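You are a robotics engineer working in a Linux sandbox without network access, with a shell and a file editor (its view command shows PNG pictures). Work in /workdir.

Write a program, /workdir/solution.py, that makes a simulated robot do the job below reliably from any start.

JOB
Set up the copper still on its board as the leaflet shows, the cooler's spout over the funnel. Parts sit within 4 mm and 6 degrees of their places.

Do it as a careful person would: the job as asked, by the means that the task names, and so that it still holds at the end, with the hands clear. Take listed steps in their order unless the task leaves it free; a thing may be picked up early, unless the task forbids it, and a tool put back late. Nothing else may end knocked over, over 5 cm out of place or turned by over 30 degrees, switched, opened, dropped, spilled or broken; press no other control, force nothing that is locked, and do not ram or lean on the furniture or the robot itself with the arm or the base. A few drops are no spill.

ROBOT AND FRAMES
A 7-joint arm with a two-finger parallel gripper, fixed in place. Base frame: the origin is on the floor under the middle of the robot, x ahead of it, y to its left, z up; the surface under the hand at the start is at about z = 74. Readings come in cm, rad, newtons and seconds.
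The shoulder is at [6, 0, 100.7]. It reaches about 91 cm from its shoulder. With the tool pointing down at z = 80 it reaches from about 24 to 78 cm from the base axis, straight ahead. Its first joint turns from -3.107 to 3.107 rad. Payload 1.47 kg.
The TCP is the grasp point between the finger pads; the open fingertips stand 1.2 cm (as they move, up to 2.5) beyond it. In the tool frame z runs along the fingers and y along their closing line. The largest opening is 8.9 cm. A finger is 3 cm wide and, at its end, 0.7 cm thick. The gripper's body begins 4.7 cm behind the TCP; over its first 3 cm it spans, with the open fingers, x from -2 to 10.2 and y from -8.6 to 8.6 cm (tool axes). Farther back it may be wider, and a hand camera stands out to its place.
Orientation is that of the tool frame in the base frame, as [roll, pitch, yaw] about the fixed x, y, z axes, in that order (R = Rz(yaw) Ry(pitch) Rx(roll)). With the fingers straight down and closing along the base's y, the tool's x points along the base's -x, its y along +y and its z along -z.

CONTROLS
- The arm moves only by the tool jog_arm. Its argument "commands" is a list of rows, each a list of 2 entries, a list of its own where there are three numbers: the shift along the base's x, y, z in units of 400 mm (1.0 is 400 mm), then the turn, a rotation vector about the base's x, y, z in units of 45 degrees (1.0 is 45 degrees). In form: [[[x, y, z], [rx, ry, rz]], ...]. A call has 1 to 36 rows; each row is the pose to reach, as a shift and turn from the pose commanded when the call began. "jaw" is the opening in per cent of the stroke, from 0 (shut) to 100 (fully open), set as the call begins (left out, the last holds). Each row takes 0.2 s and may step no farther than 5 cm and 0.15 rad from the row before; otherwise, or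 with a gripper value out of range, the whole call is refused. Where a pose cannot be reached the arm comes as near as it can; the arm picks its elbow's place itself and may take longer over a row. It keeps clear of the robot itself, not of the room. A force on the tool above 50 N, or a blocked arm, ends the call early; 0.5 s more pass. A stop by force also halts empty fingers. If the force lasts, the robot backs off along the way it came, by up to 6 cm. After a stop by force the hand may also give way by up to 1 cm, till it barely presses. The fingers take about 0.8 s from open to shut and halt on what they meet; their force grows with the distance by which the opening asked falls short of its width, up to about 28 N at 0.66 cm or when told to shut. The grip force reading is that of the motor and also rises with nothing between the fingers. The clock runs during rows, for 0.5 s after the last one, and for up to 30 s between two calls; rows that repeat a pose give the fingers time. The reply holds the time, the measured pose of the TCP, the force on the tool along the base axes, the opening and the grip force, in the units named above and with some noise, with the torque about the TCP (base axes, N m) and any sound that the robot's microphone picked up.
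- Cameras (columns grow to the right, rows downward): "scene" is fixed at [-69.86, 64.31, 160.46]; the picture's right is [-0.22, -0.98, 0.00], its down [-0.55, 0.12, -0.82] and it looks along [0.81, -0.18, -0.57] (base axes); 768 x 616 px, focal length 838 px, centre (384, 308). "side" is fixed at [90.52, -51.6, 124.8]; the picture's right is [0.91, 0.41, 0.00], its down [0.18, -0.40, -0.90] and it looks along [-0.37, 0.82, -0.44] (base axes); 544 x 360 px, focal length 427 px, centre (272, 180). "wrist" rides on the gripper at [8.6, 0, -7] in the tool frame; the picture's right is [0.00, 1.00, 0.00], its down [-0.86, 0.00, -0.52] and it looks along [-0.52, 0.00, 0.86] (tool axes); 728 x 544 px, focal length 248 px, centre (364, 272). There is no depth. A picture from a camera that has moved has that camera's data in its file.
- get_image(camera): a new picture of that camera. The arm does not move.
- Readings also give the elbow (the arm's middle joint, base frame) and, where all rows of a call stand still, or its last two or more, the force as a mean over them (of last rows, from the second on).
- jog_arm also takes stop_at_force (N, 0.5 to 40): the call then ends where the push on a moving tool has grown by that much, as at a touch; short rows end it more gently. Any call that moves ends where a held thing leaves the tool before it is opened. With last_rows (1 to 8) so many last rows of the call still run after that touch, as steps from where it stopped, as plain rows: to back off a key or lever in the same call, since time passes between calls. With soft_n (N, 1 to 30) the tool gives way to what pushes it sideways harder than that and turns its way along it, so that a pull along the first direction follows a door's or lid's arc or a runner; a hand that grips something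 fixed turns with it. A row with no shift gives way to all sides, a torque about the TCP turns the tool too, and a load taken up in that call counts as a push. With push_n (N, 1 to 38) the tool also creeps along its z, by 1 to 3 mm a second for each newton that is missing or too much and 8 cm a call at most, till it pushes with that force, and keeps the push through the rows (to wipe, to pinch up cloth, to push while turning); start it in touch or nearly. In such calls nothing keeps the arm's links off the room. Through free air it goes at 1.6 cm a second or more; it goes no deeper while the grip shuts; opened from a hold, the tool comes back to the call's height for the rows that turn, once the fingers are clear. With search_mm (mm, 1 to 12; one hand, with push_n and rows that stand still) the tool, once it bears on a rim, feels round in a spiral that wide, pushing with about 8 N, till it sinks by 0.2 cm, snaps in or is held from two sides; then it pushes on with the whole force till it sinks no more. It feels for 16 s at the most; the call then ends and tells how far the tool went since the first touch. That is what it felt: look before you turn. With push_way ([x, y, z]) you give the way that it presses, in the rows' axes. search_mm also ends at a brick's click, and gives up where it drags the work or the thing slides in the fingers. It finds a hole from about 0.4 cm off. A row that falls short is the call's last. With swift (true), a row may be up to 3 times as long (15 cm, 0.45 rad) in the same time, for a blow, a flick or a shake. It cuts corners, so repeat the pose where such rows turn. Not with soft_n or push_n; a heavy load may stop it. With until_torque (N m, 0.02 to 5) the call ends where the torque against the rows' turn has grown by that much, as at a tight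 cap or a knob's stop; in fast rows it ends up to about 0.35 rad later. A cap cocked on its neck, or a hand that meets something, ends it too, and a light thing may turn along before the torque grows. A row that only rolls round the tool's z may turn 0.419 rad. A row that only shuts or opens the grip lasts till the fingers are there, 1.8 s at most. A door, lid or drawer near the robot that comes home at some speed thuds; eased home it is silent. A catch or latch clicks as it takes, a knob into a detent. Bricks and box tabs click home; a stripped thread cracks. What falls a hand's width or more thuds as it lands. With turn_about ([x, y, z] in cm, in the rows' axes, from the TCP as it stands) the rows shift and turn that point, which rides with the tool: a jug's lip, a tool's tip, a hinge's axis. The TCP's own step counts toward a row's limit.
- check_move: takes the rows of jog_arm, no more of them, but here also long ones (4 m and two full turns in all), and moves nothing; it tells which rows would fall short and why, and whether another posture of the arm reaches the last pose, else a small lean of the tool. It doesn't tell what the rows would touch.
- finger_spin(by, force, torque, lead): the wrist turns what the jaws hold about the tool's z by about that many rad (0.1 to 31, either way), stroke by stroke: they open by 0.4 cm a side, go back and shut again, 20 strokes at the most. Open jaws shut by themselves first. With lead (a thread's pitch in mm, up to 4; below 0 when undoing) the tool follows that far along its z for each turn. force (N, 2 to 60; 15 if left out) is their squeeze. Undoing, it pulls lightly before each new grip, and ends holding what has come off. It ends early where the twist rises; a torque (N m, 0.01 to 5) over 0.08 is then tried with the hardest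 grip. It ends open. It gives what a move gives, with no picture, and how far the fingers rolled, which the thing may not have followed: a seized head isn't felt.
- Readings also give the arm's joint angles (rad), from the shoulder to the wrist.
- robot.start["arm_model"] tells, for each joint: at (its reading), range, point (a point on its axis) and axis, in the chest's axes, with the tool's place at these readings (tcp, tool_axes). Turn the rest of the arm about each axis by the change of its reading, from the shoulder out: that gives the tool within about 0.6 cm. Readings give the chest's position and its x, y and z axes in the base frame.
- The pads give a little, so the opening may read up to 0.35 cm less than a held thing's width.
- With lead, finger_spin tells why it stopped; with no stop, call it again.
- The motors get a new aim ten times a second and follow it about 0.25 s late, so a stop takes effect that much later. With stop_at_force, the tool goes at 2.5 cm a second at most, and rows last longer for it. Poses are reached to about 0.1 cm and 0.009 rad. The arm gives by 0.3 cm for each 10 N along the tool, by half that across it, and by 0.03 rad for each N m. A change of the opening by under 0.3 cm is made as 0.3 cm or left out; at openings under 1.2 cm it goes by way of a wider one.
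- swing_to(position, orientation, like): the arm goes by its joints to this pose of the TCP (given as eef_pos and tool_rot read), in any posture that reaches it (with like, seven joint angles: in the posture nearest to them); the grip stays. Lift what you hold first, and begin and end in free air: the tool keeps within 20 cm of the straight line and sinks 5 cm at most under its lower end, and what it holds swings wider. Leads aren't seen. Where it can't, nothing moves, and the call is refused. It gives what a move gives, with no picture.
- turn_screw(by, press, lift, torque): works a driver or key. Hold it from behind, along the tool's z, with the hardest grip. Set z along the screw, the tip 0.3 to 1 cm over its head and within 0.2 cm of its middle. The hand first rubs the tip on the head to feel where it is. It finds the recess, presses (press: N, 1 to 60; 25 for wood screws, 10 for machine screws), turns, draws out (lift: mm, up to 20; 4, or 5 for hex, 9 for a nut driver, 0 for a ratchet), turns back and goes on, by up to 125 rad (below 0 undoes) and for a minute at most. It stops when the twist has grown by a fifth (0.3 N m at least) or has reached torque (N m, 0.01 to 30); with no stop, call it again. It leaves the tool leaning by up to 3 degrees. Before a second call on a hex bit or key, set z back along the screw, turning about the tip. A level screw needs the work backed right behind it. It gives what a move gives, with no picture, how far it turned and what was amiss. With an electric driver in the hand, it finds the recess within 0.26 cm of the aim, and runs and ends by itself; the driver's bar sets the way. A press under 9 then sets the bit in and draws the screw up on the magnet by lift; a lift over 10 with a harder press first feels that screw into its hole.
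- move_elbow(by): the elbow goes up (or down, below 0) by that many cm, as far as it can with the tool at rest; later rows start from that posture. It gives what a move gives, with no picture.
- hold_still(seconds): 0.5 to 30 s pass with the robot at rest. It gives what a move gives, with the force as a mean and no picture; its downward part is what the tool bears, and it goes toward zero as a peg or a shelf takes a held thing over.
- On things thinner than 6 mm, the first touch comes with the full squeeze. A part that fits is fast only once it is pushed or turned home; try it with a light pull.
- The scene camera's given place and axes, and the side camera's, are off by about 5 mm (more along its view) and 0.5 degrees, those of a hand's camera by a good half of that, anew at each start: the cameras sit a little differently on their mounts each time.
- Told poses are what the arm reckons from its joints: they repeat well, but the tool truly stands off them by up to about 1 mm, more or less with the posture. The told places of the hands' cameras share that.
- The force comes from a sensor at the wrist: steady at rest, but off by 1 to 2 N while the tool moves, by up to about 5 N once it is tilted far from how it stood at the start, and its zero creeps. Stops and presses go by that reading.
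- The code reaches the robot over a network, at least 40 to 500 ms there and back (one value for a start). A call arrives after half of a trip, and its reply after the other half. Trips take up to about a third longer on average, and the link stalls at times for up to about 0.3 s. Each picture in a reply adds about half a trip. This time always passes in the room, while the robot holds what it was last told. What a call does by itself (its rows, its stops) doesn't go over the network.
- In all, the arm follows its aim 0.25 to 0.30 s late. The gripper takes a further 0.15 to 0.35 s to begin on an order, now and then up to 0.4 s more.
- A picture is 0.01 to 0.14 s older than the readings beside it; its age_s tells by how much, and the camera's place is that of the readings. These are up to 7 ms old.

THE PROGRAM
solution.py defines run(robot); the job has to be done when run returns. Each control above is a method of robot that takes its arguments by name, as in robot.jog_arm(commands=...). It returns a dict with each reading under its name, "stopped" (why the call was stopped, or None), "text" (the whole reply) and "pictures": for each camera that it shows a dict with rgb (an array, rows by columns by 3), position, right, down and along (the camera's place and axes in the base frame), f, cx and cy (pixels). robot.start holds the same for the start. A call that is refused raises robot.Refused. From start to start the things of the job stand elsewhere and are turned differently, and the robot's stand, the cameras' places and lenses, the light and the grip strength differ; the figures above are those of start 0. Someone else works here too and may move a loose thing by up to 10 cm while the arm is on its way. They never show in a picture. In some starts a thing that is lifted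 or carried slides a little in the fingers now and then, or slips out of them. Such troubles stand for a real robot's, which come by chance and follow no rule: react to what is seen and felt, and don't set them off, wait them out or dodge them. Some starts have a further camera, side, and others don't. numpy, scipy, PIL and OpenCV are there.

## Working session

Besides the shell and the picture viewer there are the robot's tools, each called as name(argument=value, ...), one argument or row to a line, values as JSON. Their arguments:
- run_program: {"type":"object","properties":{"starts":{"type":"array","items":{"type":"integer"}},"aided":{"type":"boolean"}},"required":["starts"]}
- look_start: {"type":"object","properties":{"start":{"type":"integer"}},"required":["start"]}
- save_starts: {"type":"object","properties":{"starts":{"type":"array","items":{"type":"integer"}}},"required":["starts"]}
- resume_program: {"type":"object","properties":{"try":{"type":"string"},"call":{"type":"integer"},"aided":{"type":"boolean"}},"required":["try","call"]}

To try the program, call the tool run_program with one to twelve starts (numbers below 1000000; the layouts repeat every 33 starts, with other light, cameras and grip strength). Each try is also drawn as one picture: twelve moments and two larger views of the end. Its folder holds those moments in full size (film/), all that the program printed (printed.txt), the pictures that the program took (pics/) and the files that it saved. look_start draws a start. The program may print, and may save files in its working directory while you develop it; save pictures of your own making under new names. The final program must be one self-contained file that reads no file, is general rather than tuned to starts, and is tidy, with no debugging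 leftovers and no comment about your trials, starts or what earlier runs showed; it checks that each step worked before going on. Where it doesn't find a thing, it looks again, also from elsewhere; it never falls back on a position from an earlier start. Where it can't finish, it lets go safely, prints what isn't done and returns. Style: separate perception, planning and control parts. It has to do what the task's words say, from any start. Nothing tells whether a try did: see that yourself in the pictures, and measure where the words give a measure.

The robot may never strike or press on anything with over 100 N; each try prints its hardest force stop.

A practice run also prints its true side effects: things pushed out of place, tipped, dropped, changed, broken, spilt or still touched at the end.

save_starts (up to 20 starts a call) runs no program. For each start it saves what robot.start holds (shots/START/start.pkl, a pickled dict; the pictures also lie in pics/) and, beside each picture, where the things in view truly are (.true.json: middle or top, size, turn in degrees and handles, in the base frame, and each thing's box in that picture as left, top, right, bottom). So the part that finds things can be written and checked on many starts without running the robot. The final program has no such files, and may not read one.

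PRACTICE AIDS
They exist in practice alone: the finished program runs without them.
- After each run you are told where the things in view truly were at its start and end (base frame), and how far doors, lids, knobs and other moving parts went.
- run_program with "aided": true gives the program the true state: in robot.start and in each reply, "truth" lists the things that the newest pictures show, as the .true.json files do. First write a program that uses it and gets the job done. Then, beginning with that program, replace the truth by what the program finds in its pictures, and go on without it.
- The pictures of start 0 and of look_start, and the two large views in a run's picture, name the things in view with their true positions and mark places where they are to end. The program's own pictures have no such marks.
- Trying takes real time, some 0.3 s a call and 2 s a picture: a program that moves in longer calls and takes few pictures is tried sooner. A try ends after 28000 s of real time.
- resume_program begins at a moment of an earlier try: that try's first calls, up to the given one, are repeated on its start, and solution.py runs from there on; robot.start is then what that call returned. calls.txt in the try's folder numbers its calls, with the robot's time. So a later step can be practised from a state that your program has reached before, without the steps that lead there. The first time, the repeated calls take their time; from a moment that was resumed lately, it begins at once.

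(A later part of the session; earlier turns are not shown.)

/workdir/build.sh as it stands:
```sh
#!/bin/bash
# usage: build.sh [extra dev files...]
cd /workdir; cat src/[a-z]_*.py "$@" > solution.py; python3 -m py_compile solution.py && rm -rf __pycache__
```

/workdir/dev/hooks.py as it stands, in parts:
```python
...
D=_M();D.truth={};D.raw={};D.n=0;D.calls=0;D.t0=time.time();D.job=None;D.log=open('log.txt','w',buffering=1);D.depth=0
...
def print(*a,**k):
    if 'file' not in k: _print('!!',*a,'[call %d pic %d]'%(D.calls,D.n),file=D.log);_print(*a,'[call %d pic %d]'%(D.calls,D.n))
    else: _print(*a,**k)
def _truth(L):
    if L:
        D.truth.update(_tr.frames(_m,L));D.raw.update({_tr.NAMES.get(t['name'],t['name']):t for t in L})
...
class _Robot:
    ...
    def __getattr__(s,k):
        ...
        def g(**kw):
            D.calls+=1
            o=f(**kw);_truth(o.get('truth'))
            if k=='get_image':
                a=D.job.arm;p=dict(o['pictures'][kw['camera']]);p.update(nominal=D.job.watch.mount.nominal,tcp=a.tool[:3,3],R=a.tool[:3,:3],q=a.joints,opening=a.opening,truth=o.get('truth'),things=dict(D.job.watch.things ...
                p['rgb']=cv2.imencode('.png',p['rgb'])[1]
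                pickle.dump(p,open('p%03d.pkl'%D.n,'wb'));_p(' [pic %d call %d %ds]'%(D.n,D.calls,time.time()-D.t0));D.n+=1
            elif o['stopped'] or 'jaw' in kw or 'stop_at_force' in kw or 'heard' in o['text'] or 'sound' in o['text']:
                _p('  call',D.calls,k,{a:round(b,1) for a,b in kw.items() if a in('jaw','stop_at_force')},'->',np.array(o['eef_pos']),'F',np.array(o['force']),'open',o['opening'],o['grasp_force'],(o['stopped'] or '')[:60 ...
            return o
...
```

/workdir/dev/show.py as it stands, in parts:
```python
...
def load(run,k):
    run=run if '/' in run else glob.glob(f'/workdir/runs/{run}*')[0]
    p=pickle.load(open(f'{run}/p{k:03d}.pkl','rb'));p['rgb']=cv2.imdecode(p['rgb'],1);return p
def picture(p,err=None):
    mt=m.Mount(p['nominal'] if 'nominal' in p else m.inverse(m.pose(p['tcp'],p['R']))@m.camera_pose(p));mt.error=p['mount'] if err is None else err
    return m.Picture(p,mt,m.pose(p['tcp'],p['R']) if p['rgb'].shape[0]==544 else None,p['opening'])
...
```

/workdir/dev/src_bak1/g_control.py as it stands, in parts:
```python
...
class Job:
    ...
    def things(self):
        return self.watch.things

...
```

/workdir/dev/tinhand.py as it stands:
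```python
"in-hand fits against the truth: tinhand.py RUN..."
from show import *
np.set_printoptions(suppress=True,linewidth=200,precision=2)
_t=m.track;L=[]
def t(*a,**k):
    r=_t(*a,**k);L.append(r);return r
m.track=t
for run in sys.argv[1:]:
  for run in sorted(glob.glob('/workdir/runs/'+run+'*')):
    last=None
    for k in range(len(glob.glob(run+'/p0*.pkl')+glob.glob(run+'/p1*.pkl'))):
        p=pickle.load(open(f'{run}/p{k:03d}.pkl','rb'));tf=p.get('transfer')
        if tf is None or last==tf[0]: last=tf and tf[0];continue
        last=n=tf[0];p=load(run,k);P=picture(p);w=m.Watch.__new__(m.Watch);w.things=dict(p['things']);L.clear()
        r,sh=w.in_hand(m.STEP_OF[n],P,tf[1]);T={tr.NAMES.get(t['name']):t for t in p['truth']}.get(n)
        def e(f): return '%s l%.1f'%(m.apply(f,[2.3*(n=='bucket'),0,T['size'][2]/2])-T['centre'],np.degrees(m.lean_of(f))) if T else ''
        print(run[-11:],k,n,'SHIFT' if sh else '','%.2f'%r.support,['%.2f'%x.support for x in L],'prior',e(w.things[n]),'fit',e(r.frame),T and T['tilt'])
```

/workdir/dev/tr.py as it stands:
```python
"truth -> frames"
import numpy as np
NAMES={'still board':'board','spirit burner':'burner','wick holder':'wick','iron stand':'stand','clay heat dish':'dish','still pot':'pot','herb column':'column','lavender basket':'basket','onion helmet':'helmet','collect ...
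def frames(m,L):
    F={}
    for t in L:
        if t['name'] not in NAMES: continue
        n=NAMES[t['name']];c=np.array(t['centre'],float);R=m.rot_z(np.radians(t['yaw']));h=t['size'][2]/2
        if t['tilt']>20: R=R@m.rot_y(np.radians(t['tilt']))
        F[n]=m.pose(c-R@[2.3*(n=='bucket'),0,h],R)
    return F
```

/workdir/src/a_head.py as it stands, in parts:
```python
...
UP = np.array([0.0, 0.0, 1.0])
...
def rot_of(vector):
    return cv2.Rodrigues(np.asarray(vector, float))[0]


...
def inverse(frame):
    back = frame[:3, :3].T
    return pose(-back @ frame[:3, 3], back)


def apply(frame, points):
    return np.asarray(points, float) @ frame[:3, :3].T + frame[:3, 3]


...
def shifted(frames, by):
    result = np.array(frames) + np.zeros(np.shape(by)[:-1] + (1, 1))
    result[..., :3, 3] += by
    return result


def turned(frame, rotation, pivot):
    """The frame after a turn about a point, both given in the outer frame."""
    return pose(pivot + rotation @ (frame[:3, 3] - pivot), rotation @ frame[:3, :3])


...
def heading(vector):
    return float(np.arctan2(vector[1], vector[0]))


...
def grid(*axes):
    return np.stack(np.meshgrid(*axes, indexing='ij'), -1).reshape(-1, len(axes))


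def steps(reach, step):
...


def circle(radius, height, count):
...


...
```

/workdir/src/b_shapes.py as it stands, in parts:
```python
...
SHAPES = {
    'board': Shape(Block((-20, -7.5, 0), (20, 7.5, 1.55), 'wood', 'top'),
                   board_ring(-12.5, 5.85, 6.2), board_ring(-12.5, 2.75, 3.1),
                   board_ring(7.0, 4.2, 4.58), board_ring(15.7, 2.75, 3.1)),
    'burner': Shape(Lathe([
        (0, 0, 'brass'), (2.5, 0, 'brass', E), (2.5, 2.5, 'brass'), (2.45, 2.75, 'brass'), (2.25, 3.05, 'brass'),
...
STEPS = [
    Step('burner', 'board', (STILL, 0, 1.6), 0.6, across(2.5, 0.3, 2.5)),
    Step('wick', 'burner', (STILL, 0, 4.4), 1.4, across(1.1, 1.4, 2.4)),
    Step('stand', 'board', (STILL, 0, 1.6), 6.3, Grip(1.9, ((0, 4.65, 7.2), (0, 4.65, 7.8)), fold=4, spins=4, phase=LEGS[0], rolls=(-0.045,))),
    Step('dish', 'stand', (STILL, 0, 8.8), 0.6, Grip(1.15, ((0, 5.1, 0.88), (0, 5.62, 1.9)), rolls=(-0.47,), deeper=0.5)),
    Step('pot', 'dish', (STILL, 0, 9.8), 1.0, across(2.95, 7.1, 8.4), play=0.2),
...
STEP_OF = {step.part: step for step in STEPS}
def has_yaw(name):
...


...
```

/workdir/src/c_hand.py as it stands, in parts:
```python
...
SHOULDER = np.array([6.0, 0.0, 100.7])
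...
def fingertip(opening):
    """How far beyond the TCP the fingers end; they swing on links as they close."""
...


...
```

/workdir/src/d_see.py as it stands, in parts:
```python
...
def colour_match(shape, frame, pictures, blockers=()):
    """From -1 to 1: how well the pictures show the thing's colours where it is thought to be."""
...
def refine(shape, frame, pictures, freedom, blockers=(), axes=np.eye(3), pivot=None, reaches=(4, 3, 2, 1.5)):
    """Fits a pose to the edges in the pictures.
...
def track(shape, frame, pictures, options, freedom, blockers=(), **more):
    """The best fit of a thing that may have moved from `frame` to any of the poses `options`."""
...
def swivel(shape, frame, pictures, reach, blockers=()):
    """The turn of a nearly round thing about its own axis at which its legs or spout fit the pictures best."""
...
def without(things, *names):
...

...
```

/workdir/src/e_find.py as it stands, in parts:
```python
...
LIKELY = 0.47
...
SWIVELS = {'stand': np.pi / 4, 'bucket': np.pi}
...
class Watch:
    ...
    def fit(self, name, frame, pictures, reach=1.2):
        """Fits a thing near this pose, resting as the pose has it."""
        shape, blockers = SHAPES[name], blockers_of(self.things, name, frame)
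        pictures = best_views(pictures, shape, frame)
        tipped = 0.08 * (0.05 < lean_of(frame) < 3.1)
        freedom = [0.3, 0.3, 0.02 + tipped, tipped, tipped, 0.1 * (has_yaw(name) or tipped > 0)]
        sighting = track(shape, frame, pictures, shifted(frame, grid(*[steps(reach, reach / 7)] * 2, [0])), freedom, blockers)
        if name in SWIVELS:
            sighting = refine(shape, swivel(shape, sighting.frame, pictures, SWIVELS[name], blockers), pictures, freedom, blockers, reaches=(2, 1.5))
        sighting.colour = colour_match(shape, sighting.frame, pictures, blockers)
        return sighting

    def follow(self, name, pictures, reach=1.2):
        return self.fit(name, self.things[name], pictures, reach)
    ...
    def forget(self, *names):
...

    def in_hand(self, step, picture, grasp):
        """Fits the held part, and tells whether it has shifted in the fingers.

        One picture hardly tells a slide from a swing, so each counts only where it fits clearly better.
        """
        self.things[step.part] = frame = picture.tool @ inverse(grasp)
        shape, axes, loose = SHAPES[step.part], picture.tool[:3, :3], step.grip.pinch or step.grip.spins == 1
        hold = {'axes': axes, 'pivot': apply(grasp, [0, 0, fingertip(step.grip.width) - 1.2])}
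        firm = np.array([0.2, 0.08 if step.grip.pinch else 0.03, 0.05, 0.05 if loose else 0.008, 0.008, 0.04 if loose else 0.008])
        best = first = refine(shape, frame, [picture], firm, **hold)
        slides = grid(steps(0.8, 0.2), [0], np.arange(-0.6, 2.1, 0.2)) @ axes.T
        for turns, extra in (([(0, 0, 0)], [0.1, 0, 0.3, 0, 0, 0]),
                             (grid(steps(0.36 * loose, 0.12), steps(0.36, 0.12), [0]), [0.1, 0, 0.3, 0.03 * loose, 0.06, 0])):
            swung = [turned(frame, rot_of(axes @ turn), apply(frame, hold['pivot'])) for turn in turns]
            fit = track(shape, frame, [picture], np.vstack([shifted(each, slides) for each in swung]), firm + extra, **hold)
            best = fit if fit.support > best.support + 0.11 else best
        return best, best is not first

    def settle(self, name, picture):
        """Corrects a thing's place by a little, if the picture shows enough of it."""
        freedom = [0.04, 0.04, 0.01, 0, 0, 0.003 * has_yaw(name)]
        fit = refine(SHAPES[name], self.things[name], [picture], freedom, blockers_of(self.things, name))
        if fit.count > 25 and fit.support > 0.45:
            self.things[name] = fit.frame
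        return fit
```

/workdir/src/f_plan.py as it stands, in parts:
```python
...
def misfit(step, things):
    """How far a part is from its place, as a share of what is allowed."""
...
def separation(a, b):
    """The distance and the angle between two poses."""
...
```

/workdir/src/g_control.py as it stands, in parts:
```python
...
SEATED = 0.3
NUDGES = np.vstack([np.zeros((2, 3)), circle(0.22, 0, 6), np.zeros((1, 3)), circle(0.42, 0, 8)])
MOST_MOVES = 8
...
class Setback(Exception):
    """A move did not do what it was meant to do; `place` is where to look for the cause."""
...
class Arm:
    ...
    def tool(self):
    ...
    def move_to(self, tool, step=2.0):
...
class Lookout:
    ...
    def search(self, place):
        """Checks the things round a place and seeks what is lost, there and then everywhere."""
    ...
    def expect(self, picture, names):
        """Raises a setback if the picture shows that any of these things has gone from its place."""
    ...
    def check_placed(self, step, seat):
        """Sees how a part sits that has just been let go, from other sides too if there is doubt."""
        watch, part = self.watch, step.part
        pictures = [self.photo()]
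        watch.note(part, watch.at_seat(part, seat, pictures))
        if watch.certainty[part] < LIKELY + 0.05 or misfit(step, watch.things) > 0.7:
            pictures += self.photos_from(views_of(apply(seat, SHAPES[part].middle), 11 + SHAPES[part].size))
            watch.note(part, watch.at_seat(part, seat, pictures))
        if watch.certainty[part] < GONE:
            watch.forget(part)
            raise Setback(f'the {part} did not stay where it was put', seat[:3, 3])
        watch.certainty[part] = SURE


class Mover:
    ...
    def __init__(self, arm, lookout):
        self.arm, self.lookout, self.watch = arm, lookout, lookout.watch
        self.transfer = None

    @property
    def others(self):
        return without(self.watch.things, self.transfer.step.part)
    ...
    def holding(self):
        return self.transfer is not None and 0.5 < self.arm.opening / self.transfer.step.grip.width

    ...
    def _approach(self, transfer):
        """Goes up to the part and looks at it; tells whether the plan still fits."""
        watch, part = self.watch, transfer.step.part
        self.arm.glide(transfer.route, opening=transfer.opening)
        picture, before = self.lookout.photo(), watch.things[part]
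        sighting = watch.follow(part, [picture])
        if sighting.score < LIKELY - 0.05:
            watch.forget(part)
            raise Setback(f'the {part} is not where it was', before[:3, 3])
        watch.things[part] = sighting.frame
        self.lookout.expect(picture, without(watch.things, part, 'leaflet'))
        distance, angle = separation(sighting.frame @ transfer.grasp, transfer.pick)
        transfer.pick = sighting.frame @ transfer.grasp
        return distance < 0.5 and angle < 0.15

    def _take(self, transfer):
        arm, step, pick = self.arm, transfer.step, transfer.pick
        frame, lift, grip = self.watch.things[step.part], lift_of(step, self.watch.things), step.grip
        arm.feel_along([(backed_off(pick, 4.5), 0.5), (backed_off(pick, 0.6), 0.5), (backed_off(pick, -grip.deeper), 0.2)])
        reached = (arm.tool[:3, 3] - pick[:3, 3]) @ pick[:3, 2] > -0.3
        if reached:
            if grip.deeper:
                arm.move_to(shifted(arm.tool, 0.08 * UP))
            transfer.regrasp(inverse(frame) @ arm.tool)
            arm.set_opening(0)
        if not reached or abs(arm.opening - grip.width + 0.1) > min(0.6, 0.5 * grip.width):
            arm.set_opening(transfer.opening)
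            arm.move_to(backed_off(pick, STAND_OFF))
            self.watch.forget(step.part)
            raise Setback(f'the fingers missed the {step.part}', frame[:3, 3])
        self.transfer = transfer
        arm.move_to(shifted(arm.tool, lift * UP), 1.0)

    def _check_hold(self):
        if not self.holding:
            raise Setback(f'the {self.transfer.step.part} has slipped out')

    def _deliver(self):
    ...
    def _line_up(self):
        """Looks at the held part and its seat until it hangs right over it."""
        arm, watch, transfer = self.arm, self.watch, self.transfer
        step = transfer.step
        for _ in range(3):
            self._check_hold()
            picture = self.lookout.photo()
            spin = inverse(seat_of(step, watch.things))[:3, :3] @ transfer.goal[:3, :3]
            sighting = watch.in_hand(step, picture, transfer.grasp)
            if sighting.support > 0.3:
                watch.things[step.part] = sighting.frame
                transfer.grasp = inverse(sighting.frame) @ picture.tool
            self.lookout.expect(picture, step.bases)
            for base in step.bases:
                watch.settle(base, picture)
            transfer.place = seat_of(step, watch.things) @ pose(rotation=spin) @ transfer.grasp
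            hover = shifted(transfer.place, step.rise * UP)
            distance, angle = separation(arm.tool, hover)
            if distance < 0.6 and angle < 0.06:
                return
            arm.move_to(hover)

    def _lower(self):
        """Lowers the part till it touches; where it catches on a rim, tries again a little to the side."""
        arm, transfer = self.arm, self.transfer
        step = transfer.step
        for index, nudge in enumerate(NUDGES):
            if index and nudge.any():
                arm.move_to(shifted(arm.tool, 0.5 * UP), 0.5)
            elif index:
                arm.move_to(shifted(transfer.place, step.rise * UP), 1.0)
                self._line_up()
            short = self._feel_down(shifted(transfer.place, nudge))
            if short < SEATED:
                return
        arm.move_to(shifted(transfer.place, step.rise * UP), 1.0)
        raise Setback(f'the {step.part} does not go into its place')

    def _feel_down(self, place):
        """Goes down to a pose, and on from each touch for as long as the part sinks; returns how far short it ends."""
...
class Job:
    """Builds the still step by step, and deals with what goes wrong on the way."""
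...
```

View /tmp/a.png

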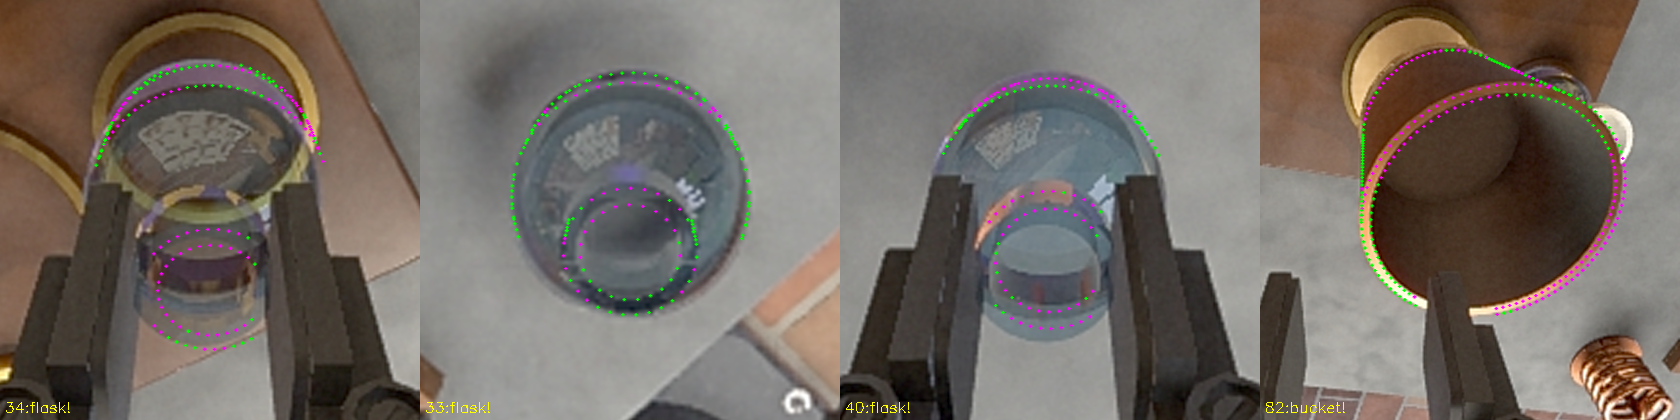

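```bash
cd /workdir; python3 - <<'E'
s=open('src/e_find.py').read()
old=s[s.index("    def in_hand(self"):s.index("    def settle(self")]
new='''    def in_hand(self, step, picture, grasp):
        """Fits the held part, which may have slid or swung in the fingers since it was grasped.

        One picture hardly tells a slide from a swing, so each counts only where it fits clearly better.
        """
        self.things[step.part] = frame = picture.tool @ inverse(grasp)
        shape, axes, loose = SHAPES[step.part], picture.tool[:3, :3], step.grip.pinch or step.grip.spins == 1
        hold = {'axes': axes, 'pivot': apply(grasp, [0, 0, fingertip(step.grip.width) - 1.2])}
        firm = np.array([0.2, 0.08 if step.grip.pinch else 0.03, 0.05, 0.05 if loose else 0.008, 0.008, 0.04 if loose else 0.008])
        best = refine(shape, frame, [picture], firm, **hold)
        slides = grid(steps(0.8, 0.2), [0], np.arange(-0.6, 2.1, 0.2)) @ axes.T
        for turns, extra, margin in (([(0, 0, 0)], [0.1, 0, 0.3, 0, 0, 0], 0.11),
                                     (grid(steps(0.36 * loose, 0.12), steps(0.36, 0.12), [0]), [0.1, 0, 0.3, 0.03 * loose, 0.06, 0], 0.2)):
            swung = [turned(frame, rot_of(axes @ turn), apply(frame, hold['pivot'])) for turn in turns]
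            fit = track(shape, frame, [picture], np.vstack([shifted(each, slides) for each in swung]), firm + extra, **hold)
            best = fit if fit.support > best.support + margin else best
        return best

'''
s=s.replace(old,new)
old=s[s.index("        if name in SWIVELS:\n            sighting = refine"):s.index("        sighting.colour = colour_match(shape, sighting.frame, pictures, blockers)\n        return sighting\n\n    def follow")]
new='''        if name in SWIVELS and len(pictures) > 1:
            sighting = refine(shape, swivel(shape, sighting.frame, pictures, SWIVELS[name], blockers), pictures, freedom, blockers, reaches=(2, 1.5))
            body, limbs = shape.body_and_limbs
            seen = refine(limbs, sighting.frame, pictures, np.zeros(6), [*blockers, (body, sighting.frame)], reaches=(1.5,))
            sighting.support = min(sighting.support, 0.3 + seen.support)
'''
s=s.replace(old,new)
s=s.replace('''        """Fits a thing near this pose, resting as the pose has it."""''','''        """Fits a thing near this pose, resting as the pose has it; legs and a spout are sought anew in several pictures only."""''')
open('src/e_find.py','w').write(s)

s=open('src/g_control.py').read()
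s=s.replace('''        if watch.certainty[part] < LIKELY + 0.05 or misfit(step, watch.things) > 0.7:''','''        if watch.certainty[part] < LIKELY + 0.05 or misfit(step, watch.things) > 0.7 or part == 'bucket':''')
s=s.replace('''        self.transfer = None

    @property
    def others''','''        self.transfer, self.grasp, self.grip_opening = None, None, 0.0

    @property
    def others''')
s=s.replace("return self.transfer is not None and 0.5 < self.arm.opening / self.transfer.step.grip.width","return self.transfer is not None and self.arm.opening > 0.25")
old=s[s.index("        if sighting.score < LIKELY - 0.05:"):s.index("    def _take(self")]
new='''        distance, angle = separation(sighting.frame @ transfer.grasp, transfer.pick)
        if sighting.score < LIKELY - 0.05 or (has_yaw(part) and distance > 0.5):
            watch.forget(part)
            raise Setback(f'the {part} is not where it was', before[:3, 3])
        watch.things[part] = sighting.frame
        self.lookout.expect(picture, without(watch.things, part, 'leaflet'))
        transfer.pick = sighting.frame @ transfer.grasp
        return distance < 0.5 and angle < 0.15

'''
s=s.replace(old,new)
s=s.replace('''        self.transfer = transfer
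        arm.move_to(shifted(arm.tool, lift''','''        self.transfer, self.grasp, self.grip_opening = transfer, transfer.grasp, arm.opening
        arm.move_to(shifted(arm.tool, lift''')
s=s.replace('''        if not self.holding:
            raise Setback(f'the {self.transfer.step.part} has slipped out')
''','''        change, self.grip_opening = abs(self.arm.opening - self.grip_opening), self.arm.opening
        if not self.holding or change > 0.5:
            raise Setback(f'the {self.transfer.step.part} has slipped')
''')
s=s.replace('''            sighting = watch.in_hand(step, picture, transfer.grasp)
            if sighting.support > 0.3:
                watch.things[step.part] = sighting.frame
                transfer.grasp = inverse(sighting.frame) @ picture.tool
''','''            sighting = watch.in_hand(step, picture, self.grasp)
            if sighting.support < 0.33:
                if step.spot is None:
                    raise Setback(f'the {step.part} does not hang as it should')
                return
            watch.things[step.part] = sighting.frame
            transfer.grasp = inverse(sighting.frame) @ picture.tool
''')
old=s[s.index("        for index, nudge in enumerate(NUDGES):"):s.index("        arm.move_to(shifted(transfer.place, step.rise * UP), 1.0)\n        raise")]
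new='''        short = self._feel_down(transfer.place)
        for nudge in NUDGES:
            if short < SEATED or step.spot is not None:
                return
            if not nudge.any():
                arm.move_to(shifted(transfer.place, step.rise * UP), 1.0)
                self._line_up()
            elif short < step.entry + 0.5:
                arm.move_to(shifted(arm.tool, 0.5 * UP), 0.5)
            else:
                break
            short = self._feel_down(shifted(transfer.place, nudge))
        if short < SEATED:
            return
'''
s=s.replace(old,new)
s=s.replace("NUDGES = np.vstack([np.zeros((2, 3)), circle(0.22, 0, 6), np.zeros((1, 3)), circle(0.42, 0, 8)])","NUDGES = np.vstack([np.zeros(3), circle(0.22, 0, 6), np.zeros(3), circle(0.42, 0, 6)])")
open('src/g_control.py','w').write(s)

s=open('dev/hooks.py').read()
s=s.replace("bench=D.job.watch.bench,","bench=D.job.watch.bench,field=D.job.watch.field,").replace("D.job.mover.transfer.grasp))","D.job.mover.grasp))")
open('dev/hooks.py','w').write(s)
s=open('dev/tinhand.py').read()
s=s.replace("r,sh=w.in_hand","sh=0;r=w.in_hand")
open('dev/tinhand.py','w').write(s)
E
cat > dev/resume.py <<'E'
# needs RESUME=(run,pic) defined before; optional STOP_AFTER, SEARCH
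_run0=run
def run(robot):
    R=_glob.glob('/workdir/runs/%s*'%RESUME[0])[0];p=pickle.load(open(R+'/p%03d.pkl'%RESUME[1],'rb'));s0=pickle.load(open(R+'/start.pkl','rb'))
    robot.start['pictures']=s0['pictures'];_truth(s0.get('truth'))
    D.job=j=Job(_Robot(robot));w=j.watch;w.mount.nominal=p['nominal'];w.mount.error=p['mount'];w.things=dict(p['things']);w.certainty=dict.fromkeys(w.things,1.0)
    w.bench=p['bench'];w.field=p.get('field',p['bench']);j.unchecked=[];j.lookout.bearing=heading(w.things['board'][:3,3]-SHOULDER)
    w.forget(*globals().get('FORGET',()))
    if 'STOP_AFTER' in globals():
        f=j._next_step;j._next_step=lambda:(lambda s:s if s and STEPS.index(s)<=STEPS.index(STEP_OF[STOP_AFTER]) else None)(f());j._inspect=lambda:None
    if 'SEARCH' in globals(): j.lookout.search(np.array(SEARCH))
    j.run();print('real %ds'%(time.time()-D.t0))
import glob as _glob
E
echo "RESUME=('014_start0',14);STOP_AFTER='dish'" > /tmp/r.py; ./build.sh dev/hooks.py /tmp/r.py dev/resume.py; sed -n 38,46p runs/014_start0/calls.txt | cut -c1-120
```

```text
38 126.9 s get_image
39 132.2 s jog_arm
40 133.8 s jog_arm
41 136.0 s jog_arm
42 136.3 s get_image
43 142.4 s jog_arm
44 142.7 s get_image
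45 149.5 s jog_arm
46 151.1 s jog_arm
```

```bash
cd /workdir; ls; ls runs; cat build.sh; cat /tmp/r.py; cat dev/resume.py; wc -l src/*
```

```text
build.sh
dev
pics
runs
shots
solution.py
src
start0
003_start0
004_start0
005_start0
006_start8
007_start34
007_start37
007_start45
007_start50
007_start51
007_start56
007_start57
007_start58
007_start59
007_start60
007_start63
007_start65
008_start5
009_start5
010_start5
011_start5
012_start67
012_start72
012_start78
012_start83
012_start92
012_start98
013_start0
013_start3
014_start0
014_start3
#!/bin/bash
# usage: build.sh [extra dev files...]
cd /workdir; cat src/[a-z]_*.py "$@" > solution.py; python3 -m py_compile solution.py && rm -rf __pycache__
RESUME=('014_start0',14);STOP_AFTER='dish'
# needs RESUME=(run,pic) defined before; optional STOP_AFTER, SEARCH
_run0=run
def run(robot):
    R=_glob.glob('/workdir/runs/%s*'%RESUME[0])[0];p=pickle.load(open(R+'/p%03d.pkl'%RESUME[1],'rb'));s0=pickle.load(open(R+'/start.pkl','rb'))
    robot.start['pictures']=s0['pictures'];_truth(s0.get('truth'))
    D.job=j=Job(_Robot(robot));w=j.watch;w.mount.nominal=p['nominal'];w.mount.error=p['mount'];w.things=dict(p['things']);w.certainty=dict.fromkeys(w.things,1.0)
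    w.bench=p['bench'];w.field=p.get('field',p['bench']);j.unchecked=[];j.lookout.bearing=heading(w.things['board'][:3,3]-SHOULDER)
    w.forget(*globals().get('FORGET',()))
    if 'STOP_AFTER' in globals():
        f=j._next_step;j._next_step=lambda:(lambda s:s if s and STEPS.index(s)<=STEPS.index(STEP_OF[STOP_AFTER]) else None)(f());j._inspect=lambda:None
    if 'SEARCH' in globals(): j.lookout.search(np.array(SEARCH))
    j.run();print('real %ds'%(time.time()-D.t0))
import glob as _glob
   344 src/a_head.py
   203 src/b_shapes.py
   145 src/c_hand.py
   315 src/d_see.py
   308 src/e_find.py
   430 src/f_plan.py
   449 src/g_control.py
  2194 total
```

```bash
cd /workdir; cat dev/hooks.py
```

```text
# ---- dev hooks ----
import sys,os,pickle,time
sys.path.insert(0,'/workdir/dev')
import tr as _tr
np.set_printoptions(suppress=True,linewidth=200,precision=2)
class _M: pass
_m=_M();_m.rot_z,_m.rot_y,_m.pose=rot_z,rot_y,pose
D=_M();D.truth={};D.raw={};D.n=0;D.calls=0;D.t0=time.time();D.job=None;D.log=open('log.txt','w',buffering=1);D.depth=0
def _p(*a): print(*a,file=D.log)
_print=print
def print(*a,**k):
    if 'file' not in k: _print('!!',*a,'[call %d pic %d]'%(D.calls,D.n),file=D.log);_print(*a,'[call %d pic %d]'%(D.calls,D.n))
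    else: _print(*a,**k)
def _truth(L):
    if L:
        D.truth.update(_tr.frames(_m,L));D.raw.update({_tr.NAMES.get(t['name'],t['name']):t for t in L})
def _err(name,frame):
    if name not in D.raw or frame is None: return ''
    t=D.raw[name];c=apply(frame,[2.3*(name=='bucket'),0,t['size'][2]/2])
    return 'err %s lean %.1f/%s'%(c-t['centre'],np.degrees(lean_of(frame)),t['tilt'])+(' dyaw %.1f'%np.degrees(wrap(yaw_of(frame)-np.radians(t['yaw']),np.pi/2 if name=='stand' else 2*np.pi)) if has_yaw(name) else '')
class _Robot:
    def __init__(s,r): s.r=r;s.start=r.start;s.Refused=r.Refused;_truth(r.start.get('truth'));pickle.dump(r.start,open('start.pkl','wb'))
    def __getattr__(s,k):
        f=getattr(s.r,k)
        def g(**kw):
            D.calls+=1
            o=f(**kw);_truth(o.get('truth'))
            if k=='get_image':
                a=D.job.arm;p=dict(o['pictures'][kw['camera']]);p.update(nominal=D.job.watch.mount.nominal,tcp=a.tool[:3,3],R=a.tool[:3,:3],q=a.joints,opening=a.opening,truth=o.get('truth'),things=dict(D.job.watch.things),mount=D.job.watch.mount.error.copy(),call=D.calls,bench=D.job.watch.bench,field=D.job.watch.field,transfer=None if D.job.mover.transfer is None else (D.job.mover.transfer.step.part,D.job.mover.grasp))
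                p['rgb']=cv2.imencode('.png',p['rgb'])[1]
                pickle.dump(p,open('p%03d.pkl'%D.n,'wb'));_p(' [pic %d call %d %ds]'%(D.n,D.calls,time.time()-D.t0));D.n+=1
            elif o['stopped'] or 'jaw' in kw or 'stop_at_force' in kw or 'heard' in o['text'] or 'sound' in o['text']:
                _p('  call',D.calls,k,{a:round(b,1) for a,b in kw.items() if a in('jaw','stop_at_force')},'->',np.array(o['eef_pos']),'F',np.array(o['force']),'open',o['opening'],o['grasp_force'],(o['stopped'] or '')[:60],*[l for l in o['text'].split('\n') if 'sound' in l or 'heard' in l])
            return o
        return g
def _wrapfit(name):
    f=getattr(Watch,name)
    def g(s,what,*a,**k):
        n=getattr(what,'part',what);before=s.things.get(n);t=time.time();r=f(s,what,*a,**k)
        if name=='in_hand': before=s.things[n]
        if name=='at_seat': before=a[0]
        if r is None or (name=='check' and r.score>.55): return r
        mv='' if before is None or r.frame is None else 'moved %s %.1fdeg'%(r.frame[:3,3]-before[:3,3],np.degrees(separation(r.frame,before)[1]))
        _p('  %s %s sc %.2f sup %.2f n %d'%(name,n,r.score,r.support,r.count),mv,_err(n,r.frame),*(('at',r.frame[:3,3],'%.0fs'%(time.time()-t)) if name=='_sight' and r.frame is not None else ()));return r
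    setattr(Watch,name,g)
for _n in('follow','in_hand','settle','at_seat','check','_sight'): _wrapfit(_n)
_fa=Watch.find_all
def _fa2(s,*a):
    _fa(s,*a);_p('mount',s.mount.error[:3],np.degrees(s.mount.error[3:]),'missing',s.missing)
Watch.find_all=_fa2
_mv=Mover.move
def _mv2(s,r):
    st=r.step;_p('== %s%s call %d %ds'%(st.part,' ASIDE' if st.spot is not None else '',D.calls,time.time()-D.t0),'tilt %.0f'%np.degrees(np.arccos(-r.grasp[2,2])),to_polar(r.pick),to_polar(r.place),'q3 %.1f'%s.arm.joints[2])
    if st.spot is not None: print('aside',st.part)
    _mv(s,r)
Mover.move=_mv2
_fd=Mover._feel_down
def _fd2(s,pl):
    r=_fd(s,pl);_p('  touch short %.2f'%r,(s.arm.tool-pl)[:3,3])
    if r>=SEATED: print('jam',s.transfer.step.part,'%.2f'%r)
    return r
Mover._feel_down=_fd2
_cp=Lookout.check_placed
def _cp2(s,step,seat):
    _cp(s,step,seat);n=step.part
    _p('  PLACED',n,'misfit %.2f'%misfit(step,s.watch.things),apply(inverse(s.watch.things['board']),s.watch.things[n][:3,3])-step.place,*(('TRUE',apply(inverse(D.truth['board']),D.truth[n][:3,3])-step.place,D.raw[n]['tilt']) if n in D.truth and 'board' in D.truth else ()))
    if misfit(step,s.watch.things)>1: print('misfit',n,'%.2f'%misfit(step,s.watch.things))
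Lookout.check_placed=_cp2
def run(robot):
    D.job=Job(_Robot(robot));D.job.run();print('real %ds'%(time.time()-D.t0))
```

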